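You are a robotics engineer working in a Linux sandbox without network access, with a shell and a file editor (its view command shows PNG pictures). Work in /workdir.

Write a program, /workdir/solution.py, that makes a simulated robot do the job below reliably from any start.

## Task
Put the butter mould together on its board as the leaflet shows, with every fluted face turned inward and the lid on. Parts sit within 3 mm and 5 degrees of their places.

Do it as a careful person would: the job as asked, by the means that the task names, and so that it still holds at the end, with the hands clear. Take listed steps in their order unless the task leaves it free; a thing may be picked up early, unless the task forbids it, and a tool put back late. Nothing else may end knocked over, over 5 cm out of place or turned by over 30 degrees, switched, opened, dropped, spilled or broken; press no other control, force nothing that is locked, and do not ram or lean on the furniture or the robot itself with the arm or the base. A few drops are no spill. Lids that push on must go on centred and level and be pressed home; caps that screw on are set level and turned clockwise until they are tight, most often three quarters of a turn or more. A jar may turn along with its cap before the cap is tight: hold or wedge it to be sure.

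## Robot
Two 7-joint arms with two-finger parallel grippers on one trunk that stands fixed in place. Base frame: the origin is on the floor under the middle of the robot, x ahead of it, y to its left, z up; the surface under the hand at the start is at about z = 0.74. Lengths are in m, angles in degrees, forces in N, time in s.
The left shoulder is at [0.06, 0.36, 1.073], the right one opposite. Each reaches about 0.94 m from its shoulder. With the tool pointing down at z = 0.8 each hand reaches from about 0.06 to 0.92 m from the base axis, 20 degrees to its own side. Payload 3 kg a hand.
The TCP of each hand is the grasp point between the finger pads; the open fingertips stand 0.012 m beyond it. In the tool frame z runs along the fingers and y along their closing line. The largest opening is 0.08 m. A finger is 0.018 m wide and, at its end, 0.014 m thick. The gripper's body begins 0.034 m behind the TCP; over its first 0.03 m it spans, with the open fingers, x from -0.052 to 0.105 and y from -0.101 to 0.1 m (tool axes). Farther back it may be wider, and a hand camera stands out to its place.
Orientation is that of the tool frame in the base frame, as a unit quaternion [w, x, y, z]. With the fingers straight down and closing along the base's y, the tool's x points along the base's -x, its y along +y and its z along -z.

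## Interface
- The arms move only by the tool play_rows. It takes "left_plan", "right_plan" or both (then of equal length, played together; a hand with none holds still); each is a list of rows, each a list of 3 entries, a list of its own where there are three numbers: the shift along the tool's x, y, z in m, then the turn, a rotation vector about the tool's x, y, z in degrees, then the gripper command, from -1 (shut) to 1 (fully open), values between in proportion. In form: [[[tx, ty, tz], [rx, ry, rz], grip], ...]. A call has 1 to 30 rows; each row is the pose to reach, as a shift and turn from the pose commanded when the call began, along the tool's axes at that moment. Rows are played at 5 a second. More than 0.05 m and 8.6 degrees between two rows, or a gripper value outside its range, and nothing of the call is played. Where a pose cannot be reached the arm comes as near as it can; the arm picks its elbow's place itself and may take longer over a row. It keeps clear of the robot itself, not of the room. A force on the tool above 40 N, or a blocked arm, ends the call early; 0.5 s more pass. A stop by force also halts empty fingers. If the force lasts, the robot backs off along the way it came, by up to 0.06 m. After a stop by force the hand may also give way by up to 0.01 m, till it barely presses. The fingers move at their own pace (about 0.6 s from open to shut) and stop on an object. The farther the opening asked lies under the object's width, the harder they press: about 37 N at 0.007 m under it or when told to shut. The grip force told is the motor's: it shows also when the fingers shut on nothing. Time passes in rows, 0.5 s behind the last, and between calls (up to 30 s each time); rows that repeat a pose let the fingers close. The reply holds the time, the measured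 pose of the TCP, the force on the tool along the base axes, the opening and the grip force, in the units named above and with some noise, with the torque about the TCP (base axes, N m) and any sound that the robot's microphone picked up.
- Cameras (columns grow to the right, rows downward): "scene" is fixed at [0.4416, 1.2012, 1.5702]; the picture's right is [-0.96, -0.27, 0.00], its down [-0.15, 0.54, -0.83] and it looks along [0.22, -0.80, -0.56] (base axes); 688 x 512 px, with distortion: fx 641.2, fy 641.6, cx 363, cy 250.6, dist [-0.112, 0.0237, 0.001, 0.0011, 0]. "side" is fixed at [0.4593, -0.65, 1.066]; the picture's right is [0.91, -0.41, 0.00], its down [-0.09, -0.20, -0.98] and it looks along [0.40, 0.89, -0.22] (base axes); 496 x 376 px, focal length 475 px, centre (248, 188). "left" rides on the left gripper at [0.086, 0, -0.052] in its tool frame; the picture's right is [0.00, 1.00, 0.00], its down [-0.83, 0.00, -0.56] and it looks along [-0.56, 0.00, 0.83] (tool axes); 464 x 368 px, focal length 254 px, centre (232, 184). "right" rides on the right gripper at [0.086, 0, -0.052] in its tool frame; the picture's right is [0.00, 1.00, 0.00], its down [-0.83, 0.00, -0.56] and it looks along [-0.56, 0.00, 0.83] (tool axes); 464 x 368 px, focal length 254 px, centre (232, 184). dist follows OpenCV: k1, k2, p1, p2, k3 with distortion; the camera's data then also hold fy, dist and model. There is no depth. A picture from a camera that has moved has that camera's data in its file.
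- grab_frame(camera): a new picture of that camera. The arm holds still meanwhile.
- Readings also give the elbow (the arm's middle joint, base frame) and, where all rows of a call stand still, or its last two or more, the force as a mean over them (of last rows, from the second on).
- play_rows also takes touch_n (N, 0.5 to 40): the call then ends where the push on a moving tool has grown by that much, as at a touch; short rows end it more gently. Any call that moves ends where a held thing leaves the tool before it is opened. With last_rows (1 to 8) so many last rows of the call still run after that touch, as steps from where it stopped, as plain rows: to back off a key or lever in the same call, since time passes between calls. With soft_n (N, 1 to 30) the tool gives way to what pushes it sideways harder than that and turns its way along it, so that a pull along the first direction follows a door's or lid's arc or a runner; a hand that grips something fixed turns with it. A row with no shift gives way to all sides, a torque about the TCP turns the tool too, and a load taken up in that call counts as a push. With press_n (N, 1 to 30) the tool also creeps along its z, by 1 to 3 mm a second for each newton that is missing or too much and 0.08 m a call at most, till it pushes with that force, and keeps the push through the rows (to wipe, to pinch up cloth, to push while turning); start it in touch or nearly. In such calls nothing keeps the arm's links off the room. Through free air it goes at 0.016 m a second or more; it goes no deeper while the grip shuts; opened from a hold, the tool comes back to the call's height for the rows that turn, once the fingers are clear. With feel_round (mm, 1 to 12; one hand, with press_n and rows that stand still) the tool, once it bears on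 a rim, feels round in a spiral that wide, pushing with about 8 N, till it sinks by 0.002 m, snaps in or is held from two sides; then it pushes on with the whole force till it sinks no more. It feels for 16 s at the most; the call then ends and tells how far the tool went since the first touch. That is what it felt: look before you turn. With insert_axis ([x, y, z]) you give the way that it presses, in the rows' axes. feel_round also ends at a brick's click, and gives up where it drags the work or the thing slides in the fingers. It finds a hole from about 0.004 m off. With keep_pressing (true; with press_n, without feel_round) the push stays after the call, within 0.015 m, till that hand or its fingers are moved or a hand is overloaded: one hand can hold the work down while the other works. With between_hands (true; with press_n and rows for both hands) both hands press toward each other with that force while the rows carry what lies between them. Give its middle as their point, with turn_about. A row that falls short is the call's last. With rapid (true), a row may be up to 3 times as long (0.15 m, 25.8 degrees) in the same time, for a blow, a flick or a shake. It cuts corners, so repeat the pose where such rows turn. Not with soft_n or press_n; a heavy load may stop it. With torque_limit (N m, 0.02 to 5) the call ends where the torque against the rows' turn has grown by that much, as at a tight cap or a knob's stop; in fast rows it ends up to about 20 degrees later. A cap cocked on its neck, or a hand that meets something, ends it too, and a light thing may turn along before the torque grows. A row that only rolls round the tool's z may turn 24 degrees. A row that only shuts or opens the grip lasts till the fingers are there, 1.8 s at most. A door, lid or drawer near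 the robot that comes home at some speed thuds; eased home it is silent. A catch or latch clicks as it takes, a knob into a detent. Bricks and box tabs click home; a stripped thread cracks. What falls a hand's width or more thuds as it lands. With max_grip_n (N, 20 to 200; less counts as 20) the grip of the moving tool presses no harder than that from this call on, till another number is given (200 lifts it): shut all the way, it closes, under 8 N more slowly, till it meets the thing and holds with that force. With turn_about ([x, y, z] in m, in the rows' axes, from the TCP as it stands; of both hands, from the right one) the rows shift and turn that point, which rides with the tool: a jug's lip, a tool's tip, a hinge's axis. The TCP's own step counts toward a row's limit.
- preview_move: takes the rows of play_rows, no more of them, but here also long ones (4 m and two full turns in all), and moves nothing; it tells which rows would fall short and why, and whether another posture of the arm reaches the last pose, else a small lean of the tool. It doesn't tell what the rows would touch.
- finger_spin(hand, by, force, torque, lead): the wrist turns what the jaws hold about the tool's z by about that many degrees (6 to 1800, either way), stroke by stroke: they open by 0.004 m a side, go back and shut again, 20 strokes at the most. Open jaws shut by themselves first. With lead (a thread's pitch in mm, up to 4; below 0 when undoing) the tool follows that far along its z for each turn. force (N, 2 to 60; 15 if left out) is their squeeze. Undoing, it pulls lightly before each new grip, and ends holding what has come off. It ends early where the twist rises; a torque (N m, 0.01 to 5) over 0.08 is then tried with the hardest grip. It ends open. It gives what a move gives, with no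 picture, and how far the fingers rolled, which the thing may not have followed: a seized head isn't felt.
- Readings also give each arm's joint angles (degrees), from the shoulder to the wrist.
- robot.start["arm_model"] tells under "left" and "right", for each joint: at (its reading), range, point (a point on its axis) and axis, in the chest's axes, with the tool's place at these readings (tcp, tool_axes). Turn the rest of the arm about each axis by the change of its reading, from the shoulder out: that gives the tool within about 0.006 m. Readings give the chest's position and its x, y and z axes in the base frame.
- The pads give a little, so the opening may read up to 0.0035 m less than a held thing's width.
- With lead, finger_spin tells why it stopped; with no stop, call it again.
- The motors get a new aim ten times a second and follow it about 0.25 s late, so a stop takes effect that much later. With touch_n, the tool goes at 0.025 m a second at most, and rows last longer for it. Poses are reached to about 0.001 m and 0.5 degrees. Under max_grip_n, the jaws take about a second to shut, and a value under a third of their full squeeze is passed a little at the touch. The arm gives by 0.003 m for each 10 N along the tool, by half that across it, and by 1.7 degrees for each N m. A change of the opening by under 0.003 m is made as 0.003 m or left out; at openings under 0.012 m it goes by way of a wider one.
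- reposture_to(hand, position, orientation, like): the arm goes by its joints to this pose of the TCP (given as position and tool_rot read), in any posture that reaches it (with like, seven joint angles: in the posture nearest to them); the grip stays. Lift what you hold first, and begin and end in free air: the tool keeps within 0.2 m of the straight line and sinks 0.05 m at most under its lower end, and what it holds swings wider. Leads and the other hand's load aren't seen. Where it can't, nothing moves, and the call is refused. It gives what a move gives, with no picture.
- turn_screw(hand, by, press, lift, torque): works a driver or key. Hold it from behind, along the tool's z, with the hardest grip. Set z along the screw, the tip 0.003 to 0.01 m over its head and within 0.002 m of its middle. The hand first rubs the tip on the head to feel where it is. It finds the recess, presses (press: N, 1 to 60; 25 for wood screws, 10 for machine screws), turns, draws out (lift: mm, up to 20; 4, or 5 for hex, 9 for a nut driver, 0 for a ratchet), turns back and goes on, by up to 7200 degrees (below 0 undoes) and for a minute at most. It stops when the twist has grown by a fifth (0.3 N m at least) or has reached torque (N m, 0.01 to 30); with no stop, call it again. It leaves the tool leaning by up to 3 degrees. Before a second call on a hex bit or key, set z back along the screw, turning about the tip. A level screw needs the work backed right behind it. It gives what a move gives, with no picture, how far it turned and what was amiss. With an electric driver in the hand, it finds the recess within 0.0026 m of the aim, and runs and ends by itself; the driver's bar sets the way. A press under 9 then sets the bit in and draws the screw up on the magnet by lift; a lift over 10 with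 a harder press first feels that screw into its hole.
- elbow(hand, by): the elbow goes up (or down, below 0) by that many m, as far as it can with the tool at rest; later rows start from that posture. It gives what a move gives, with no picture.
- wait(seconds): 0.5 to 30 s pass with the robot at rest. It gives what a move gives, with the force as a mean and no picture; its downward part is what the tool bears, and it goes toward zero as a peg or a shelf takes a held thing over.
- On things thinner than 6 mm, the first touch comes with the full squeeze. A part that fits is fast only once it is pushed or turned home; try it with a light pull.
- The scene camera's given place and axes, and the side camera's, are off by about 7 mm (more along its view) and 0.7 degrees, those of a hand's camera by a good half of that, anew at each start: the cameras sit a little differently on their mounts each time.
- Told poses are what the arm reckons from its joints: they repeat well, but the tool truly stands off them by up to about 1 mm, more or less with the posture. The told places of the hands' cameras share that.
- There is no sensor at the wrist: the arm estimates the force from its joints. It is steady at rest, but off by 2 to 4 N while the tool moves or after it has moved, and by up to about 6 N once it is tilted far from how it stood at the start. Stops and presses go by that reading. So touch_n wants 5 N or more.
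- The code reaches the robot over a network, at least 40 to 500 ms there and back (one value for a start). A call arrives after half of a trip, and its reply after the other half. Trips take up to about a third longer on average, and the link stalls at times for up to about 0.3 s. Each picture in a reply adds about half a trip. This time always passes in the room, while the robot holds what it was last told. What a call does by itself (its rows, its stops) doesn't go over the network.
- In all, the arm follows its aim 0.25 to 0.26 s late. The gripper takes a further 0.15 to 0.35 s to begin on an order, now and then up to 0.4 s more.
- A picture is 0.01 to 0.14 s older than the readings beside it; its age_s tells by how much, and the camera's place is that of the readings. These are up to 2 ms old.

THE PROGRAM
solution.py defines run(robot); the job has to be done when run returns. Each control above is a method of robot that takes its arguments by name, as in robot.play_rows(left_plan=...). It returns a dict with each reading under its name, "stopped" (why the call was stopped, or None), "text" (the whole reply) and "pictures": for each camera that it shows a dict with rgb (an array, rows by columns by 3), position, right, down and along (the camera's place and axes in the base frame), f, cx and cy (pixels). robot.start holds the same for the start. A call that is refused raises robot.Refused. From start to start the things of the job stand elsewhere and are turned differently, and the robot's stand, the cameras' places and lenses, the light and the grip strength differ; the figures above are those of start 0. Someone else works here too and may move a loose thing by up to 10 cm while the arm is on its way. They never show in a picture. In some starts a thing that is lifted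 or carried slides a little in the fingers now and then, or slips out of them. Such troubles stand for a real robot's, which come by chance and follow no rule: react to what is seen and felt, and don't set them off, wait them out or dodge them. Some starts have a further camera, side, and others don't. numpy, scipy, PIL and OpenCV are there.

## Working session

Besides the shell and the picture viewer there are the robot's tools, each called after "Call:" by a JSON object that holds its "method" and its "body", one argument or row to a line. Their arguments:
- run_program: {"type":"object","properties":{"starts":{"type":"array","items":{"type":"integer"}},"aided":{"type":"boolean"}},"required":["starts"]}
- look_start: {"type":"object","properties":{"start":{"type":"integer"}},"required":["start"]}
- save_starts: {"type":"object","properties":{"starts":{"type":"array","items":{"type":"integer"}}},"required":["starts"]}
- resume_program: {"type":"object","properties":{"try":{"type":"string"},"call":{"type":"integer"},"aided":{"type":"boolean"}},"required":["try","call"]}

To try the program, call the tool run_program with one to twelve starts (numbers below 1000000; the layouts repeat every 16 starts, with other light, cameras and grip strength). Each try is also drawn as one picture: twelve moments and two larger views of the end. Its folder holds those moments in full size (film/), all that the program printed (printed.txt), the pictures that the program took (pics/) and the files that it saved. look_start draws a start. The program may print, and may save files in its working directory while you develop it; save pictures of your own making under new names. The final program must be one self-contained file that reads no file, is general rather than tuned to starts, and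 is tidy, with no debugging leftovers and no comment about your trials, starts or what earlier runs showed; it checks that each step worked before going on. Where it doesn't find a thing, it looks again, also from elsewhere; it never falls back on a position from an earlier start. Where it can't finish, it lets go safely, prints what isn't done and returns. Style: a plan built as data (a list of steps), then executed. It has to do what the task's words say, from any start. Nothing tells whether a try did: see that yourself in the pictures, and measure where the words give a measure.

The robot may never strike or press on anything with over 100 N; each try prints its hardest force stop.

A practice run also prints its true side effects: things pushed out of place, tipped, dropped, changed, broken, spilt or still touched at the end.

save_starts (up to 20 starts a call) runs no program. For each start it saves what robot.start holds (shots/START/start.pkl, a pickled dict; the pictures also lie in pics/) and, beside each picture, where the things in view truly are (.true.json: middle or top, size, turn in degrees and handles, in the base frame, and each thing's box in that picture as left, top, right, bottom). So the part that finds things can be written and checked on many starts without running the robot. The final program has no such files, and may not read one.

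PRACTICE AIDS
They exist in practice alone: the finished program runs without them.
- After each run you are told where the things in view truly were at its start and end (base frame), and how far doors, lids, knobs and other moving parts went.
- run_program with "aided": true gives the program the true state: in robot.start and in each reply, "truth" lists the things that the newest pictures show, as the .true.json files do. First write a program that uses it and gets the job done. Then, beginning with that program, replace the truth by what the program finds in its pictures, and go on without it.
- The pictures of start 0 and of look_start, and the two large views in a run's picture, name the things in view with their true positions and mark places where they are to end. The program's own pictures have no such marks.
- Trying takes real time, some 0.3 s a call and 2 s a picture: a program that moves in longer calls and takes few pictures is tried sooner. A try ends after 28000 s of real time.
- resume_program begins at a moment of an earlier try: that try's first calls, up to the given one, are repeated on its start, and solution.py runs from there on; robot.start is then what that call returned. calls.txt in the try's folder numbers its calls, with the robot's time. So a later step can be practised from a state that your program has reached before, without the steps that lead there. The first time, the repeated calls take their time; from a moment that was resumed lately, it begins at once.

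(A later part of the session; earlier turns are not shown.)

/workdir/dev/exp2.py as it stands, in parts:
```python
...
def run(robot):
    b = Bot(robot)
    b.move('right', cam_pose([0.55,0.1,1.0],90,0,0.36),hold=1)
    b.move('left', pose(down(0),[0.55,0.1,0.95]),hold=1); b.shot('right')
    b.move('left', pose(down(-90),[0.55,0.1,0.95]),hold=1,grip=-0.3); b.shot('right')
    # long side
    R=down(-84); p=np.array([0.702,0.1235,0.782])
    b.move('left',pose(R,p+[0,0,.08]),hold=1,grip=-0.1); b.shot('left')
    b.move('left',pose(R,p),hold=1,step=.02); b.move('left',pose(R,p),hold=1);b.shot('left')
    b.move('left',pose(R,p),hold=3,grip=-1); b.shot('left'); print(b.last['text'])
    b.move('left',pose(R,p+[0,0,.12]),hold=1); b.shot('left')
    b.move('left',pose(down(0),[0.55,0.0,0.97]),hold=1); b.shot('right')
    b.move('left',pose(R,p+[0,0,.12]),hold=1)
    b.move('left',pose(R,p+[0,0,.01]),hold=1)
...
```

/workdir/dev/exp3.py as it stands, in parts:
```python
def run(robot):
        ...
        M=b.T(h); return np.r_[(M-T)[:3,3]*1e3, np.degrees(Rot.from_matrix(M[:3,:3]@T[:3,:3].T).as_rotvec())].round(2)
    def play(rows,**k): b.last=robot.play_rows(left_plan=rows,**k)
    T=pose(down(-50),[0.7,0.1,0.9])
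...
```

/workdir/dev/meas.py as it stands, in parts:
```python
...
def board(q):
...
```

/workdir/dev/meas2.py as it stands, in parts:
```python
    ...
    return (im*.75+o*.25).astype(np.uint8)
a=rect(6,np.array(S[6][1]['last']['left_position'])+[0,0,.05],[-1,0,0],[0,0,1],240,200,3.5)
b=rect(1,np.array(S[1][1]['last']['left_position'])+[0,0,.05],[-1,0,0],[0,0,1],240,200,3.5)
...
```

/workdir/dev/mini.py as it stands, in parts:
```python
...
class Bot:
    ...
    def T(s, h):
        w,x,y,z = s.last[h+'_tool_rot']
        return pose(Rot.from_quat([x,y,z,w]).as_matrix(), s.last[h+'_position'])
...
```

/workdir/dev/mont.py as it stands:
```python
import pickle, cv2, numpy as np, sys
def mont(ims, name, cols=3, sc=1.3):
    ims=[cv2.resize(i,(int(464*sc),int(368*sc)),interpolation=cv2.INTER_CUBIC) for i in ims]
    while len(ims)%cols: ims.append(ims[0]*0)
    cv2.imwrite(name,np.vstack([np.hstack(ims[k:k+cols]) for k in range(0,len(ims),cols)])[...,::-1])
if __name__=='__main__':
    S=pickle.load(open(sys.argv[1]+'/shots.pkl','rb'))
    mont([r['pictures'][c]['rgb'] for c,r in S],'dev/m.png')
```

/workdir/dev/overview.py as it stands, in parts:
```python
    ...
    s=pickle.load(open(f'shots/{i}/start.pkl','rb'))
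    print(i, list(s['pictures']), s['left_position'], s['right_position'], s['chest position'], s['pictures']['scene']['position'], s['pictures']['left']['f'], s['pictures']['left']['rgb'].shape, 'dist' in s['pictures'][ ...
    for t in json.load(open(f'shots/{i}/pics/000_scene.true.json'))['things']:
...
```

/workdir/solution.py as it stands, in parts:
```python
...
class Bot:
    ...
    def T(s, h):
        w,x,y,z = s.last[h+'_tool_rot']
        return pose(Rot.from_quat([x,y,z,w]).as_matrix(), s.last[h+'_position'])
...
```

```bash
cd /workdir; mkdir -p src; cat > src/a_geometry.py <<'E'
"""Put the butter mould together on its board.

The hand cameras find the parts by fitting their known outlines to the pictures. PLAN lists
the leaflet's steps; each is planned for reach and clearance, carried out, and checked by eye.
Lengths are in m, angles in degrees, and poses are 4 x 4 matrices in the base frame.
"""
from collections import namedtuple
from itertools import permutations, product

import cv2
import numpy as np
from scipy.spatial.transform import Rotation

TABLE_Z = 0.74
HANDS = ("left", "right")
MM = 0.001


class Trouble(Exception):
    """A step went wrong in a way that a fresh look and another attempt may mend."""


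# ---------------------------------------------------------------- poses and boxes

def frame(rotation=np.eye(3), position=(0, 0, 0)):
    rotation, position = np.asarray(rotation, float), np.asarray(position, float)
    pose = np.zeros(np.broadcast_shapes(rotation.shape[:-2], position.shape[:-1]) + (4, 4))
    pose[..., :3, :3], pose[..., :3, 3], pose[..., 3, 3] = rotation, position, 1
    return pose


def shift(x=0, y=0, z=0):
    return frame(position=np.stack(np.broadcast_arrays(x, y, z), -1))


def turn(x=0, y=0, z=0):
    """The pose that turns by this rotation vector."""
    vector = np.stack(np.broadcast_arrays(x, y, z), -1).astype(float)
    matrix = Rotation.from_rotvec(vector.reshape(-1, 3), degrees=True).as_matrix()
    return frame(matrix.reshape(vector.shape + (3,)))


def inv(pose):
    back = np.swapaxes(pose[..., :3, :3], -1, -2)
    return frame(back, -(back @ pose[..., :3, 3:])[..., 0])


def twist(pose):
    """A pose as six numbers: its shift and its rotation vector."""
    vector = Rotation.from_matrix(pose[..., :3, :3]).as_rotvec(degrees=True)
    return np.concatenate([pose[..., :3, 3], vector], -1)


def untwist(six):
    six = np.moveaxis(np.asarray(six, float), -1, 0)
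    return shift(*six[:3]) @ turn(*six[3:])


def apart(a, b):
    """Distance and angle between two poses."""
    six = twist(inv(a) @ b)
    return norm(six[:3]), norm(six[3:])


def carry_points(pose, points):
    return points @ np.swapaxes(pose[..., :3, :3], -1, -2) + pose[..., None, :3, 3]


def norm(vectors):
    return np.linalg.norm(vectors, axis=-1)


def unit(vectors):
    return vectors / (norm(vectors)[..., None] + 1e-12)


def dot(a, b):
    return (a * b).sum(-1)


def wrap(angle):
    return (angle + 180) % 360 - 180


def bearing(vector):
    return np.degrees(np.arctan2(vector[..., 1], vector[..., 0]))


def grid(*axes):
    """Every combination of the given values, one array for each axis."""
    return np.array(list(product(*axes)), float).T


class Boxes(namedtuple("Boxes", "poses halves")):
    """A solid made of boxes."""

    @classmethod
    def spanning(cls, *spans):
        """Boxes from their spans (x0, x1, y0, y1, z0, z1) in mm."""
        spans = np.array(spans, float).reshape(-1, 3, 2) * MM
        return cls(frame(position=spans.mean(2)), np.ptp(spans, axis=2) / 2)

    @classmethod
    def joined(cls, solids):
        poses, halves = zip(cls.spanning(), *solids)
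        return cls(np.concatenate(poses), np.concatenate(halves))

    def at(self, pose):
        return Boxes(pose[..., None, :, :] @ self.poses, self.halves)

    def gap(self, other):
        """Clearance to another solid, for each of this one's poses; below 0 they overlap."""
        if not len(other.halves):
            return np.ones(self.poses.shape[:-3])
        relative = inv(self.poses)[..., None, :, :] @ other.poses
        rot, t = relative[..., :3, :3], relative[..., :3, 3]
        size, a, b = abs(rot), self.halves[:, None], other.halves
        gaps = np.maximum((abs(t) - a - dot(size, b[:, None])).max(-1),
                          (abs((rot * t[..., None]).sum(-2)) - b - (size * a[..., None]).sum(-2)).max(-1))
        for i, j in product(range(3), repeat=2):
            i1, i2, j1, j2 = (i + 1) % 3, (i + 2) % 3, (j + 1) % 3, (j + 2) % 3
            across = (abs(t[..., i2] * rot[..., i1, j] - t[..., i1] * rot[..., i2, j])
                      - a[..., i1] * size[..., i2, j] - a[..., i2] * size[..., i1, j]
                      - b[:, j1] * size[..., i, j2] - b[:, j2] * size[..., i, j1])
            length = np.sqrt(np.maximum(1 - rot[..., i, j] ** 2, 0))
            gaps = np.maximum(gaps, np.where(length > 0.05, across / np.maximum(length, 0.05), -1))
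        return gaps.min((-1, -2))

    def hides(self, eye, points):
        """Which points this solid hides from the eye."""
        into = inv(self.poses)
        origin = carry_points(into, eye[None])
        ray = carry_points(into, points) - origin + 1e-12
        half = (self.halves - 0.4 * MM)[:, None]
        one, two = (-half - origin) / ray, (half - origin) / ray
        enter, leave = np.minimum(one, two).max(-1), np.maximum(one, two).min(-1)
        return ((enter < leave) & (enter < 1) & (leave > 0)).any(0)


# ---------------------------------------------------------------- the parts
# A part's origin is under its middle; x runs along it, z up, and a wall's flutes face +y.

Edges = namedtuple("Edges", "points along face_a face_b rim")
Shape = namedtuple("Shape", "name size solid edges")


def edge(start, end, face_a, face_b, rim=False):
    """Sample points on the edge between two faces; beyond a rim lies a dark hollow."""
    start, end = np.array(start, float), np.array(end, float)
    length = norm(end - start)
    if length < 5:
        return []
    places = np.linspace(2.5, length - 2.5, max(3, int(length / 5))) / length
    return [((start + s * (end - start)) * MM, (end - start) / length, face_a, face_b, rim) for s in places]


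def prism_edges(profile, half):
    """The edges of a counterclockwise (x, z) profile in mm, drawn out to y = +-half."""
    corners = np.array([(x, 0, z) for x, z in profile], float)
    runs = unit(np.roll(corners, -1, 0) - corners)
    normals = np.cross(runs, (0, -1, 0))
    y, samples = np.array([0, 1.0, 0]), []
    for i, corner in enumerate(corners):
        samples += edge(corner - half * y, corner + half * y, normals[i - 1], normals[i])
        for side in (y, -y):
            samples += edge(corner + half * side, corners[(i + 1) % len(corners)] + half * side, normals[i], side)
    return samples


def make_shape(name, size, spans, samples):
    return Shape(name, np.array(size) * MM, Boxes.spanning(*spans), Edges(*map(np.array, zip(*samples))))


def make_wall(name, length, height, notch_x, notched_on_top):
    """A 12 mm plate with two chamfered notches, 13 mm wide and 24 mm deep."""
    end, inner, outer, chamfer = length / 2, notch_x - 6.5, notch_x + 6.5, 1.5
    half = [(inner - chamfer, 0), (inner, chamfer), (inner, 24), (outer, 24), (outer, chamfer),
            (outer + chamfer, 0), (end, 0), (end, height)]
    profile = half + [(-x, z) for x, z in half[::-1]]
    spans = [(-end, end, 24, height), (-inner, inner, 0, 25), (outer, end, 0, 25), (-end, -outer, 0, 25)]
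    if notched_on_top:
        profile = [(-x, height - z) for x, z in profile]
        spans = [(x0, x1, height - z1, height - z0) for x0, x1, z0, z1 in spans]
    return make_shape(name, (length, 12, height), [(x0, x1, -6, 6, z0, z1) for x0, x1, z0, z1 in spans],
                      prism_edges(profile, 6))


def make_board():
    samples = prism_edges([(-105, 0), (105, 0), (105, 20), (-105, 20)], 70)
    for y in (-36, 36):
        corners = np.array([(-86, y - 6.5, 20), (86, y - 6.5, 20), (86, y + 6.5, 20), (-86, y + 6.5, 20)])
        for start, end in zip(corners, np.roll(corners, -1, 0)):
            samples += edge(start, end, (0, 0, 1), unit(np.cross((0, 0, 1), end - start)), rim=True)
    return make_shape("board", (210, 140, 20), [(-105, 105, -70, 70, 0, 20)], samples)


BOARD = make_board()
SIDE = make_wall("long side", 170, 54, 61, True)
END = make_wall("short end", 112, 48, 36, False)
LID = make_shape("lid", (132, 82, 16),
                 [(-66, 66, -41, 41, 8, 16), (-54, 54, -29, 29, 0, 9), (-14, 14, -14, 14, 15, 48)],
                 prism_edges([(-65.7, 8.4), (65.7, 8.4), (65.7, 15.6), (-65.7, 15.6)], 40.7))
PARTS = (BOARD, LID, SIDE, SIDE, END, END)

# Where the parts belong, in the board's frame, with the flutes turned inward.
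SEATS = {
    "long side": (shift(0, -0.036, 0.014), shift(0, 0.036, 0.014) @ turn(z=180)),
    "short end": (shift(0.061, 0, 0.02) @ turn(z=90), shift(-0.061, 0, 0.02) @ turn(z=-90)),
    "lid": (shift(z=0.06), shift(z=0.06) @ turn(z=180)),
}

# The leaflet's frame is at the middle of its foot; it leans back toward its +x.
LEAFLET_LEAN = turn(y=27)
LEAFLET = Boxes.spanning((0, 120, -215, 215, 0, 305)).at(LEAFLET_LEAN)
TABLE = Boxes.spanning((250, 1500, -1000, 1000, -100, 0)).at(shift(z=TABLE_Z))


class Thing:
    """A part, with where it was last seen and whether its fluted face is known."""

    def __init__(self, shape, pose):
        self.shape, self.pose = shape, pose
        self.faced = shape is BOARD or shape is LID

    @property
    def solid(self):
        return self.shape.solid.at(self.pose)

    @property
    def middle(self):
        return (self.pose @ shift(z=self.shape.size[2] / 2))[:3, 3]


E
cat > src/b_arm.py <<'E'
# ---------------------------------------------------------------- the arms

POINT_DOWN = turn(y=180)
PAD = 0.004  # the middle of the pads lies this far beyond the TCP
CAMERA = shift(0.086, 0, -0.052) @ turn(y=-34.26)  # its z is the line of sight
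HAND_BODY = Boxes.spanning((-21, 21, -101, 101, -50, -34), (-31, 31, -101, 101, -105, -48),
                           (-52, -28, -17, 17, -82, -44), (72, 111, -16, 16, -82, -46),
                           (28, 80, -8, 8, -96, -66), (-46, 46, -95, 95, -155, -105),
                           (-52, 52, -52, 52, -295, -155))


def fingers(opening):
    inner = opening / 2 / MM
    spans = [(-9.5, 9.5, inner, inner + 14.5, -6, 12), (-11, 11, inner + 7, inner + 27, -36, -6)]
    return Boxes.spanning(*spans, *[(x0, x1, -y1, -y0, z0, z1) for x0, x1, y0, y1, z0, z1 in spans])


def hand_solid(opening):
    return Boxes.joined([HAND_BODY, fingers(opening)])


def lean_and_heading(pose):
    """Split a tool pose into a level rotation vector and a turn about the vertical."""
    axis = np.cross((0, 0, -1), pose[:3, 2])
    lean = unit(axis) * np.degrees(np.arctan2(norm(axis), -pose[2, 2]))
    return lean, bearing(-(turn(*-lean) @ pose)[:3, 0])


def glide(start, end, long_way=False, step=0.035, angle=7.0):
    """Poses on the straight way from start to end, easing in and out."""
    (lean0, head0), (lean1, head1) = lean_and_heading(start), lean_and_heading(end)
    swing = wrap(head1 - head0)
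    swing -= 360 * np.sign(swing) * long_way
    rows = max(norm(end[:3, 3] - start[:3, 3]) / step, (abs(swing) + norm(lean1 - lean0)) / angle)
    count = int(np.ceil(rows)) + (2 if rows > 1 else 0)
    speed = np.ones(max(count, 1))
    speed[[0, -1]] = 0.4
    s = np.cumsum(speed)[:, None] / speed.sum()
    return (frame(position=start[:3, 3] + s * (end[:3, 3] - start[:3, 3]))
            @ turn(*(lean0 + s * (lean1 - lean0)).T) @ turn(z=head0 + s[:, 0] * swing) @ POINT_DOWN)


class Arm:
    """One arm: what it can reach, and its moves by tool poses."""

    def __init__(self, link, name):
        self.link, self.name, self.opening = link, name, 0.08
        model = link.start["arm_model"][name]
        points, tool_z = np.array(model["point"]), np.array(model["tool_axes"][2])
        self.shoulder = points[0] + link.start["chest position"]
        self.upper, self.fore = norm(points[3] - points[1]), norm(points[4] - points[3])
        to_tool = model["tcp"] - points[4]
        self.length = to_tool @ tool_z
        self.offset = norm(to_tool - self.length * tool_z)
        self.roll_sign = np.sign(tool_z @ model["axis"][6])
        self.roll_range = model["range"][6]
        self.side = np.sign(self.shoulder[1])

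    @property
    def pose(self):
        w, x, y, z = self.link.readings[self.name + "_tool_rot"]
        return frame(Rotation.from_quat([x, y, z, w]).as_matrix(), self.link.readings[self.name + "_position"])

    @property
    def width(self):
        return self.link.readings[self.name + "_width"]

    def posture(self, poses):
        """With the elbow up: the wrist's place, the spare reach, and the wrist joints' spare angle."""
        z = poses[..., :3, 2]
        behind = poses[..., :3, 3] - self.length * z - self.shoulder
        forearm = unit(behind)
        for _ in range(6):
            outward = unit(forearm - dot(forearm, z)[..., None] * z)
            wrist = behind - self.offset * outward
            span, line = norm(wrist), unit(wrist)
            hinge = unit(np.cross((0, 0, 1), line))
            cosine = (span ** 2 + self.fore ** 2 - self.upper ** 2) / (2 * span * self.fore)
            droop = (np.arccos(np.clip(cosine, -1, 1)) + np.radians(12.1))[..., None]
            forearm = np.cos(droop) * line + np.sin(droop) * np.cross(hinge, line)
        back = -poses[..., :3, 0]
        roll = self.roll_sign * np.degrees(np.arctan2(dot(np.cross(outward, back), z), dot(outward, back)))
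        low, high = self.roll_range
        rolled = abs(wrap(roll - (low + high) / 2))
        bend = np.degrees(np.arccos(np.clip(dot(forearm, z), -1, 1)))
        twisted = np.degrees(np.arccos(np.clip(dot(np.cross(outward, z), hinge), -1, 1)))
        spare_angle = np.minimum.reduce([(high - low) / 2 - rolled, 2 * (bend - 5), 130 - twisted])
        return wrist + self.shoulder, np.minimum(self.upper + self.fore - span, span - 0.3), spare_angle

    def strain(self, poses):
        """A cost of nearing the arm's limits; infinite beyond them."""
        _, reach, angle = self.posture(poses)
        cost = np.clip(1 - reach / 0.025, 0, 1) ** 2 * 3 + np.clip(1 - angle / 30, 0, 1) ** 2 * 3
        return np.where((reach > 0.5 * MM) & (angle > 6), cost, np.inf)

    def clearance(self, poses, opening, obstacles):
        """How far the hand and the wrist stay from the obstacles at each pose."""
        wrist = Boxes.spanning((-55, 55, -55, 55, -60, 60)).at(frame(position=self.posture(poses)[0]))
        return np.minimum(hand_solid(opening).at(poses).gap(obstacles), wrist.gap(obstacles))

    def rows(self, poses):
        grip = self.opening / 0.04 - 1
        return {self.name + "_plan": [[six[:3].tolist(), six[3:].tolist(), grip]
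                                      for six in twist(inv(self.pose) @ np.array(poses))]}

    def play(self, poses, **limits):
        """Go through the poses. Returns why the arm stopped early, or None."""
        for first in range(0, len(poses), 22):
            stopped = self.link.call("play_rows", **self.rows(poses[first:first + 22]), **limits)["stopped"]
            if stopped:
                return stopped
        return None

    def follow(self, poses):
        """Go through free air and come to rest."""
        stopped = self.play([*poses, poses[-1]])
        if stopped:
            raise Trouble(f"the {self.name} hand {stopped}")
        distance, angle = apart(self.pose, poses[-1])
        if distance > 0.006 or angle > 3:
            raise Trouble(f"the {self.name} hand fell short by {distance / MM:.0f} mm, {angle:.0f} degrees")

    def feel(self, *poses, force=8):
        """Go slowly by way of the poses. Returns whether something was touched."""
        way = np.concatenate([glide(a, b, step=0.005, angle=2) for a, b in zip([self.pose, *poses], poses)])
        stopped = self.play(way, touch_n=force)
        if stopped and "left the tool" in stopped:
            raise Trouble(f"the {self.name} hand {stopped}")
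        return bool(stopped)

    def grip(self, opening):
        self.opening = opening
        self.play([self.pose] * 4)


class Link:
    """The robot, with its latest readings."""

    def __init__(self, robot):
        self.robot, self.start, self.readings = robot, robot.start, dict(robot.start)

    def call(self, control, **arguments):
        try:
            reply = getattr(self.robot, control)(**arguments)
        except self.robot.Refused as refusal:
            raise Trouble(f"{control} was refused: {refusal}") from None
        self.readings.update(reply)
        return reply


E
cat > dev/t_arm.py <<'E'
import pickle,re,json
exec(open('src/a_geometry.py').read()+open('src/b_arm.py').read())
class R: start=pickle.load(open('shots/7/start.pkl','rb'))
L=Link(R); A={h:Arm(L,h) for h in HANDS}
for h in HANDS: print(vars(A[h]), A[h].posture(A[h].pose), R.start[h+'_joint angles'])
for run in ('004','005'):
  for c,r in pickle.load(open(f'runs/{run}_start7/shots.pkl','rb')):
    L.readings.update(r['last']); a=A[c]; w,re_,an=a.posture(a.pose)
    p=r['pictures'][c]; C=frame(np.stack([p['right'],p['down'],p['along']],1),p['position'])
    print(c,round(re_,4),round(an,1),r['last'][c+'_joint angles'], twist(inv(a.pose@CAMERA)@C).round(4))
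E
python3 dev/t_arm.py
```

```text
{'link': <__main__.Link object at 0x7f1b70f6b380>, 'name': 'left', 'opening': 0.08, 'shoulder': array([0.0599, 0.3599, 1.0729]), 'upper': np.float64(0.32663583698057386), 'fore': np.float64(0.39281765489855464), 'length': np.float64(0.20703633999999999), 'offset': np.float64(0.0880008899804361), 'roll_sign': np.float64(-1.0), 'roll_range': [-209.0, 119.0], 'side': np.float64(1.0)} (array([0.40775292, 0.28340122, 1.27983634]), np.float64(0.11191791205441598), np.float64(106.59711687823477)) [5.2, -18.0, 6.8, 137.6, 2.4, 60.3, 10.5]
{'link': <__main__.Link object at 0x7f1b70f6b380>, 'name': 'right', 'opening': 0.08, 'shoulder': array([ 0.0599, -0.3601,  1.0729]), 'upper': np.float64(0.32663677074083375), 'fore': np.float64(0.39273997759331813), 'length': np.float64(0.20707414000000002), 'offset': np.float64(0.08796018646202008), 'roll_sign': np.float64(1.0), 'roll_range': [-209.0, 119.0], 'side': np.float64(-1.0)} (array([ 0.52370778, -0.27133417,  1.21077414]), np.float64(0.1919413665493413), np.float64(95.42165173169536)) [6.1, 6.4, 4.8, 121.0, -0.7, 52.7, 11.3]
left 0.051 125.5 [26.1, 51.4, 16.5, 70.1, -15.4, 94.9, -0.7] [ 1.00000e-03  3.00000e-04 -2.00000e-04 -2.17000e-02  1.03000e-02
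  8.99134e+01]
left 0.1725 61.8 [12.8, 20.6, 21.3, 125.0, -12.0, 36.5, -2.9] [ 7.00000e-04 -0.00000e+00 -5.00000e-04  1.46100e-01  1.74000e-01
  8.99793e+01]
left 0.167 73.8 [8.0, 31.7, 16.4, 107.6, 27.2, 58.1, 50.7] [-0.00000e+00  2.00000e-04 -3.00000e-04 -2.79000e-02  9.29000e-02
  9.00623e+01]
left 0.1976 44.1 [28.2, 22.3, 7.7, 119.9, 2.6, 39.0, 78.1] [-1.00000e-04  4.00000e-04  0.00000e+00 -2.44000e-02  8.57000e-02
  9.00234e+01]
left 0.0511 125.2 [26.0, 54.9, 16.5, 69.9, -16.6, 91.5, -0.3] [ 6.00000e-04  2.00000e-04 -2.00000e-04  1.77000e-02  8.67000e-02
  8.98368e+01]
left 0.1362 82.3 [13.4, 35.8, 8.5, 98.7, -7.3, 46.4, 31.3] [ 3.00000e-04  7.00000e-04 -3.00000e-04  2.71000e-02 -1.85000e-02
  9.00744e+01]
left 0.1958 49.7 [17.9, 27.5, 4.7, 113.7, -14.1, 30.2, 39.6] [ 5.00000e-04  6.00000e-04 -0.00000e+00  4.78000e-02  1.32300e-01
  9.00445e+01]
left -0.0003 97.0 [12.5, 75.4, 12.3, 27.4, -0.6, 103.4, 24.4] [ 5.00000e-04  5.00000e-04 -8.00000e-04  2.32000e-02  1.70500e-01
  8.99454e+01]
left 0.137 39.6 [-6.9, 18.0, 10.3, 132.7, -0.4, 24.5, -31.7] [ 6.00000e-04  4.00000e-04 -3.00000e-04  1.24100e-01  6.05000e-02
  9.00402e+01]
left 0.0922 116.8 [9.2, 45.4, 2.9, 85.5, -15.1, 81.4, -16.6] [6.0000e-04 4.0000e-04 0.0000e+00 1.1650e-01 1.6790e-01 8.9977e+01]
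left 0.0059 88.5 [18.3, 67.7, 2.0, 41.3, 0.6, 74.8, 31.0] [5.00000e-04 5.00000e-04 7.00000e-04 1.38700e-01 1.02700e-01 8.99969e+01]
left 0.0521 95.8 [0.9, 54.0, 20.2, 70.9, -8.5, 52.7, -60.8] [ 4.00000e-04 -1.00000e-04 -7.00000e-04  1.75000e-01  1.02400e-01
  8.99344e+01]
right 0.1386 63.6 [6.3, -1.0, 0.1, 132.3, 66.5, 64.0, -124.0] [ 5.00000e-04  5.00000e-04  6.00000e-04 -1.54000e-02  7.00000e-03
  9.00264e+01]
right 0.1385 63.5 [6.3, -0.9, 0.1, 132.3, 66.5, 64.0, -124.0] [ 6.00000e-04  4.00000e-04  4.00000e-04 -1.54000e-02  7.00000e-03
  9.00322e+01]
left 0.1232 84.6 [6.2, 39.4, 16.4, 94.8, -13.7, 48.2, -55.6] [ 4.00000e-04  2.00000e-04 -7.00000e-04 -5.60000e-03  5.49000e-02
  9.00282e+01]
left 0.1173 70.0 [7.5, 47.8, 14.4, 93.1, -15.9, 41.1, -54.4] [ 9.0000e-04  1.0000e-04 -4.0000e-04  7.2100e-02  5.2100e-02  8.9952e+01]
left 0.1179 69.5 [7.8, 47.7, 14.1, 93.2, -16.2, 40.8, -54.1] [ 5.00000e-04 -0.00000e+00 -6.00000e-04  1.00400e-01  1.34900e-01
  9.00264e+01]
left 0.1211 92.5 [5.8, 35.8, 17.1, 94.4, -13.1, 52.0, -56.3] [ 5.00000e-04  1.00000e-04 -3.00000e-04  5.37000e-02  5.64000e-02
  9.01157e+01]
right 0.1385 63.5 [6.3, -0.9, 0.1, 132.3, 66.5, 64.0, -124.0] [ 4.00000e-04  4.00000e-04  4.00000e-04 -1.09000e-02  2.50000e-03
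  9.00264e+01]
left 0.0071 117.0 [17.6, 73.8, 3.9, 42.8, -4.2, 63.6, 0.5] [ 4.00000e-04  5.00000e-04 -6.00000e-04  6.29000e-02  1.16000e-01
  8.99954e+01]
left 0.0065 117.7 [17.6, 74.1, 3.9, 42.0, -4.2, 64.0, 0.4] [ 3.00000e-04  4.00000e-04 -6.00000e-04  6.24000e-02  1.57700e-01
  8.99766e+01]
left 0.0114 119.3 [17.4, 61.6, 4.2, 47.4, -3.8, 71.2, 0.9] [ 8.00000e-04  5.00000e-04 -1.00000e-04  9.24000e-02  5.85000e-02
  9.00154e+01]
right 0.1384 63.5 [6.3, -1.0, 0.1, 132.3, 66.5, 64.0, -124.0] [ 4.00000e-04  3.00000e-04  4.00000e-04 -1.09000e-02  2.50000e-03
  9.00207e+01]
right 0.1386 63.6 [6.3, -0.9, 0.1, 132.3, 66.5, 64.0, -124.0] [ 6.00000e-04  5.00000e-04  4.00000e-04 -1.32000e-02  4.70000e-03
  9.00322e+01]
```

```bash
cd /workdir; cat > dev/hook.py <<'E'


# ---- development recorder (not part of the final program)
import pickle as _pickle, time as _time
_run = run
class _Rec:
    def __init__(s, robot):
        s._r = robot; s.start = robot.start; s.Refused = robot.Refused; s.log = [('start', {}, robot.start)]
    def __getattr__(s, name):
        f = getattr(s._r, name)
        def g(**k):
            r = f(**k); s.log.append((name, k, r)); return r
        return g
def run(robot):
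    rec = _Rec(robot); globals()['_REC'] = rec
    try:
        _run(rec)
    finally:
        for _, _, r in rec.log:
            for p in r.get('pictures', {}).values():
                p = p
        _pickle.dump((rec.log, globals().get('_DBG')), open('log.pkl', 'wb'))
E
cat > dev/exp4.py <<'E'
SURVEY = ((0.62, 0.40, -25, 15), (0.79, 0.25, -120, 10), (0.66, 0.08, 0, 15))
def viewpoints(target, heading, dip, distance):
    return shift(*target) @ turn(z=heading) @ POINT_DOWN @ turn(y=dip - 90) @ shift(z=-distance) @ inv(CAMERA)
def go(a,T):
    for lw in (False,True):
        w=glide(a.pose,T,lw)
        if (a.posture(w)[2]>3).all(): break
    a.follow(w); print(a.name,T[:3,3].round(2),[round(float(x),3) for x in a.posture(T)[1:]],a.link.readings[a.name+'_joint angles'])
def run(robot):
    L=Link(robot); A=[Arm(L,h) for h in HANDS]
    tr=[t for t in robot.start['truth'] if 'board' in t['name']][0]
    park=lambda a: go(a,shift(.45,a.side*.55,1.05)@POINT_DOWN)
    park(A[1])
    for a in A:
        for x,y,h,t in SURVEY:
            go(a,shift(x,a.side*y,1.04)@turn(z=a.side*h)@POINT_DOWN@turn(y=t)); L.call('grab_frame',camera=a.name)
        c=np.array(tr['centre'])+[0,0,.01]; b=bearing(c-a.shoulder)
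        for off,d0 in ((50,.2),(-130,.24)):
            hd,dip,dist=grid(np.arange(-180,180,10),(50,60,70,80),(.2,.24,.28))
            P=viewpoints(c,hd,dip,dist)
            cost=a.strain(P)+abs(wrap(hd-b-a.side*off))/15+abs(dip-70)/15+abs(dist-d0)/.04+1e3*(P[:,2,3]<.87)
            go(a,P[cost.argmin()]); L.call('grab_frame',camera=a.name)
        go(a,shift(z=.12)@shift(x=-.05)@a.pose)
        park(a)
    L.call('grab_frame',camera='scene')
E
cat src/a_geometry.py src/b_arm.py dev/exp4.py dev/hook.py > solution.py
```

```text
(no output)
```

Call:
{"method": "run_program", "body": {
  "starts": [0,1,2,3],
  "aided": true
}}

```text
start 0: the program ran to its end; ended at 78 s after 32 calls; force stops 0; side effects: none; picture: runs/007_start0/film.png
truly, at the start (base frame, m): mould board middle [0.73, 0.197, 0.75], turned -179.0 degrees; long mould side middle [0.674, 0.385, 0.767], turned -95.0 degrees; long mould side middle [0.768, -0.098, 0.767], turned 47.0 degrees; short mould end middle [0.897, 0.047, 0.764], turned -149.0 degrees; short mould end middle [0.74, 0.055, 0.764], turned -130.0 degrees; mould lid middle [0.804, 0.472, 0.764], turned -99.0 degrees
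truly, at the end (base frame, m): mould board middle [0.73, 0.197, 0.75], turned -179.0 degrees; long mould side middle [0.674, 0.385, 0.767], turned -95.0 degrees; long mould side middle [0.768, -0.098, 0.767], turned 47.0 degrees; short mould end middle [0.897, 0.047, 0.764], turned -149.0 degrees; short mould end middle [0.74, 0.055, 0.764], turned -130.0 degrees; mould lid middle [0.804, 0.472, 0.764], turned -99.0 degrees
right [ 0.45 -0.55  1.05] [0.092, 103.424] [-5.2, -19.4, -19.9, 141.5, -7.7, 57.1, -19.8]
left [0.62 0.4  1.04] [0.163, 123.074] [-1.2, 11.7, -0.8, 106.0, -6.8, 75.8, -24.5]
left [0.79 0.25 1.04] [0.06, 103.301] [1.5, 35.6, 12.9, 73.4, -17.9, 69.5, -102.0]
left [0.66 0.08 1.04] [0.066, 96.87] [20.6, 31.6, 3.5, 76.0, 4.3, 86.4, 23.0]
left [0.73 0.2  0.88] [0.083, 74.372] [13.4, 42.9, -3.2, 82.7, 14.6, 64.4, 43.5]
left [0.74 0.2  0.91] [0.137, 73.714] [0.1, 33.5, 16.9, 98.2, -30.6, 44.8, -105.1]
left [0.69 0.2  1.03] [0.166, 92.683] [-3.0, 16.4, 21.3, 105.9, -22.9, 53.0, -109.8]
left [0.45 0.55 1.05] [0.092, 103.408] [-27.9, -18.2, 1.7, 141.5, 0.9, 56.7, -26.8]
right [ 0.62 -0.4   1.04] [0.163, 123.07] [6.0, 11.9, -8.6, 106.0, -5.0, 75.6, -25.6]
right [ 0.79 -0.25  1.04] [0.06, 103.285] [6.5, 34.8, 6.2, 74.2, -14.5, 68.4, -103.7]
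right [ 0.66 -0.08  1.04] [0.066, 96.884] [26.9, 31.5, -5.0, 76.5, 8.3, 86.2, 20.7]
right [0.64 0.2  0.93] [0.015, 72.856] [46.6, 57.7, -3.8, 50.6, -1.0, 67.9, 44.8]
right [0.71 0.19 0.91] [0.016, 70.563] [33.9, 63.5, 16.5, 49.6, -34.6, 50.3, -132.8]
right [0.67 0.19 1.03] [0.041, 72.163] [32.8, 45.3, 19.1, 64.7, -33.3, 54.7, -130.1]
right [ 0.45 -0.55  1.05] [0.092, 103.424] [-18.8, -18.0, -7.0, 141.2, -2.5, 56.9, -24.1]

start 1: the program ran to its end; ended at 71 s after 32 calls; force stops 0; side effects: none; picture: runs/007_start1/film.png
truly, at the start (base frame, m): mould board middle [0.791, -0.039, 0.75], turned 70.0 degrees; long mould side middle [0.769, 0.241, 0.767], turned -85.0 degrees; long mould side middle [0.84, -0.327, 0.767], turned 87.0 degrees; short mould end middle [0.76, -0.341, 0.764], turned -37.0 degrees; short mould end middle [0.607, 0.076, 0.764], turned 144.0 degrees; mould lid middle [0.864, 0.251, 0.764], turned 107.0 degrees
truly, at the end (base frame, m): mould board middle [0.791, -0.039, 0.75], turned 70.0 degrees; long mould side middle [0.769, 0.241, 0.767], turned -85.0 degrees; long mould side middle [0.84, -0.327, 0.767], turned 87.0 degrees; short mould end middle [0.76, -0.341, 0.764], turned -37.0 degrees; short mould end middle [0.607, 0.076, 0.764], turned 144.0 degrees; mould lid middle [0.864, 0.251, 0.764], turned 107.0 degrees
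right [ 0.45 -0.55  1.05] [0.092, 103.487] [-11.9, -18.8, -13.5, 141.5, -5.2, 57.0, -21.9]
left [0.62 0.4  1.04] [0.163, 123.072] [-19.6, 12.3, 19.2, 106.0, -10.7, 76.4, -21.6]
left [0.79 0.25 1.04] [0.06, 103.293] [-10.5, 39.0, 31.2, 72.3, -30.4, 72.8, -96.3]
left [0.66 0.08 1.04] [0.066, 96.873] [8.6, 33.2, 20.1, 75.7, -3.8, 86.7, 27.5]
left [ 0.75 -0.05  0.87] [0.019, 76.02] [24.2, 62.0, 13.0, 52.9, -17.3, 62.2, 47.6]
left [ 0.78 -0.04  0.91] [0.033, 91.437] [17.4, 58.6, 26.9, 59.6, -50.1, 58.0, -105.1]
left [ 0.73 -0.04  1.03] [0.06, 95.467] [14.1, 41.4, 30.8, 72.8, -45.4, 63.0, -104.5]
left [0.45 0.55 1.05] [0.092, 103.463] [-34.5, -18.3, 8.3, 141.3, 2.8, 56.9, -28.3]
right [ 0.62 -0.4   1.04] [0.163, 123.073] [-0.2, 11.8, -1.8, 105.8, -6.6, 76.1, -24.6]
right [ 0.79 -0.25  1.04] [0.06, 103.293] [2.2, 35.4, 12.0, 73.8, -17.6, 69.2, -102.2]
right [ 0.66 -0.08  1.04] [0.066, 96.872] [21.2, 31.4, 2.7, 76.4, 4.6, 86.0, 22.7]
right [ 0.76 -0.02  0.87] [0.042, 59.109] [30.4, 54.0, -5.5, 66.4, -0.3, 56.8, 57.4]
right [ 0.8  -0.04  0.91] [0.03, 90.817] [14.5, 55.9, 18.5, 59.7, -30.9, 60.4, -111.9]
right [ 0.75 -0.04  1.03] [0.058, 91.242] [12.1, 38.3, 21.6, 72.8, -27.9, 65.4, -111.0]
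right [ 0.45 -0.55  1.05] [0.092, 103.487] [-23.6, -18.0, -2.3, 141.2, -1.0, 57.1, -25.2]

start 2: the program ran to its end; ended at 69 s after 32 calls; force stops 0; side effects: none; picture: runs/007_start2/film.png
truly, at the start (base frame, m): mould board middle [0.775, 0.024, 0.75], turned 167.0 degrees; long mould side middle [0.845, 0.296, 0.767], turned -72.0 degrees; long mould side middle [0.843, -0.268, 0.767], turned 80.0 degrees; short mould end middle [0.667, -0.188, 0.764], turned 100.0 degrees; short mould end middle [0.549, 0.129, 0.764], turned 113.0 degrees; mould lid middle [0.948, 0.266, 0.764], turned 88.0 degrees
truly, at the end (base frame, m): mould board middle [0.775, 0.024, 0.75], turned 167.0 degrees; long mould side middle [0.845, 0.296, 0.767], turned -72.0 degrees; long mould side middle [0.843, -0.268, 0.767], turned 80.0 degrees; short mould end middle [0.667, -0.188, 0.764], turned 100.0 degrees; short mould end middle [0.549, 0.129, 0.764], turned 113.0 degrees; mould lid middle [0.948, 0.266, 0.764], turned 88.0 degrees
right [ 0.45 -0.55  1.05] [0.092, 103.383] [-9.5, -18.9, -15.8, 141.5, -6.0, 57.0, -21.2]
left [0.62 0.4  1.04] [0.163, 123.071] [-18.1, 12.1, 17.4, 106.1, -10.4, 76.0, -21.9]
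left [0.79 0.25 1.04] [0.06, 103.291] [-9.8, 38.6, 30.0, 72.8, -29.1, 72.2, -97.0]
left [0.66 0.08 1.04] [0.066, 96.88] [9.5, 32.5, 18.8, 76.6, -3.2, 85.9, 27.1]
left [0.76 0.02 0.87] [0.019, 74.754] [18.5, 60.4, 13.1, 53.6, -8.6, 70.0, 48.7]
left [0.79 0.03 0.91] [0.042, 82.298] [7.1, 56.3, 32.3, 64.3, -42.9, 60.2, -115.0]
left [0.74 0.03 1.03] [0.069, 82.996] [2.6, 39.8, 36.9, 76.0, -37.5, 65.5, -114.5]
left [0.45 0.55 1.05] [0.092, 103.388] [-43.7, -19.2, 17.0, 141.5, 6.4, 57.2, -30.7]
right [ 0.62 -0.4   1.04] [0.163, 123.072] [2.0, 11.6, -4.2, 106.1, -6.0, 75.8, -25.2]
right [ 0.79 -0.25  1.04] [0.06, 103.289] [3.7, 35.4, 10.0, 73.6, -16.5, 69.1, -102.7]
right [ 0.66 -0.08  1.04] [0.066, 96.879] [22.4, 31.1, 0.9, 76.8, 5.9, 85.9, 22.4]
right [0.74 0.04 0.87] [0.033, 65.226] [34.3, 56.7, -5.0, 61.6, -0.8, 58.3, 51.8]
right [0.79 0.02 0.91] [0.019, 84.268] [20.2, 59.6, 18.2, 53.2, -30.3, 61.8, -118.7]
right [0.74 0.02 1.03] [0.047, 85.49] [18.0, 41.6, 21.2, 67.6, -27.9, 66.2, -116.9]
right [ 0.45 -0.55  1.05] [0.092, 103.383] [-21.7, -18.1, -4.1, 141.3, -1.1, 56.9, -25.0]

start 3: the program ran to its end; ended at 70 s after 32 calls; force stops 0; side effects: none; picture: runs/007_start3/film.png
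truly, at the start (base frame, m): mould board middle [0.73, -0.035, 0.75], turned 162.0 degrees; long mould side middle [0.707, 0.238, 0.767], turned -49.0 degrees; long mould side middle [0.786, -0.254, 0.767], turned 46.0 degrees; short mould end middle [0.88, -0.153, 0.764], turned 87.0 degrees; short mould end middle [0.794, 0.153, 0.764], turned 91.0 degrees; mould lid middle [0.921, 0.114, 0.764], turned 86.0 degrees
truly, at the end (base frame, m): mould board middle [0.73, -0.035, 0.75], turned 162.0 degrees; long mould side middle [0.707, 0.238, 0.767], turned -49.0 degrees; long mould side middle [0.786, -0.254, 0.767], turned 46.0 degrees; short mould end middle [0.88, -0.153, 0.764], turned 87.0 degrees; short mould end middle [0.794, 0.153, 0.764], turned 91.0 degrees; mould lid middle [0.921, 0.114, 0.764], turned 86.0 degrees
right [ 0.45 -0.55  1.05] [0.092, 103.396] [-10.6, -18.9, -14.8, 141.5, -5.7, 57.0, -21.6]
left [0.62 0.4  1.04] [0.164, 123.076] [-0.2, 11.7, -1.8, 106.0, -6.7, 75.7, -24.6]
left [0.79 0.25 1.04] [0.06, 103.314] [2.3, 35.5, 12.0, 73.5, -17.6, 69.5, -102.3]
left [0.66 0.08 1.04] [0.066, 96.861] [21.2, 31.4, 2.7, 76.4, 4.6, 86.0, 22.5]
left [ 0.71 -0.04  0.87] [0.031, 69.671] [30.9, 55.7, -0.2, 60.9, 3.8, 66.2, 49.3]
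left [ 0.74 -0.03  0.91] [0.052, 88.673] [18.1, 51.1, 20.9, 69.2, -32.8, 56.8, -112.3]
left [ 0.69 -0.03  1.03] [0.075, 89.281] [15.9, 35.0, 24.7, 79.1, -28.8, 63.2, -112.1]
left [0.45 0.55 1.05] [0.092, 103.403] [-24.3, -18.2, -1.7, 141.6, -0.3, 56.7, -26.0]
right [ 0.62 -0.4   1.04] [0.164, 123.067] [1.0, 11.9, -3.1, 105.8, -6.5, 76.0, -24.7]
right [ 0.79 -0.25  1.04] [0.06, 103.285] [2.9, 35.2, 11.0, 73.7, -16.7, 69.1, -102.5]
right [ 0.66 -0.08  1.04] [0.066, 96.891] [21.8, 31.4, 1.8, 76.3, 5.1, 86.2, 22.4]
right [ 0.73 -0.04  0.88] [0.023, 78.835] [23.3, 57.6, 0.2, 56.1, 9.5, 76.9, 40.8]
right [ 0.74 -0.04  0.91] [0.087, 81.79] [11.0, 43.4, 20.8, 82.9, -32.1, 49.7, -114.7]
right [ 0.69 -0.04  1.03] [0.113, 85.183] [8.1, 27.2, 25.4, 91.5, -26.4, 56.9, -116.3]
right [ 0.45 -0.55  1.05] [0.092, 103.396] [-27.0, -18.1, 1.0, 141.5, 0.5, 56.6, -26.4]
```

```bash
cd /workdir; sed -i 's/; print(a.name,T.*$//' dev/exp4.py; cat src/a_geometry.py src/b_arm.py dev/exp4.py dev/hook.py > solution.py
cat > dev/t_tone.py <<'E'
import pickle,sys,cv2,numpy as np
sys.path.insert(0,'dev')
from mont import mont
log,_=pickle.load(open('runs/007_start3/log.pkl','rb'))
ims=[p['rgb'] for n,k,r in log if n=='grab_frame' for p in r['pictures'].values()]
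mont(ims,'dev/m.png',4,1)
E
python3 dev/t_tone.py
```

```text
(no output)
```

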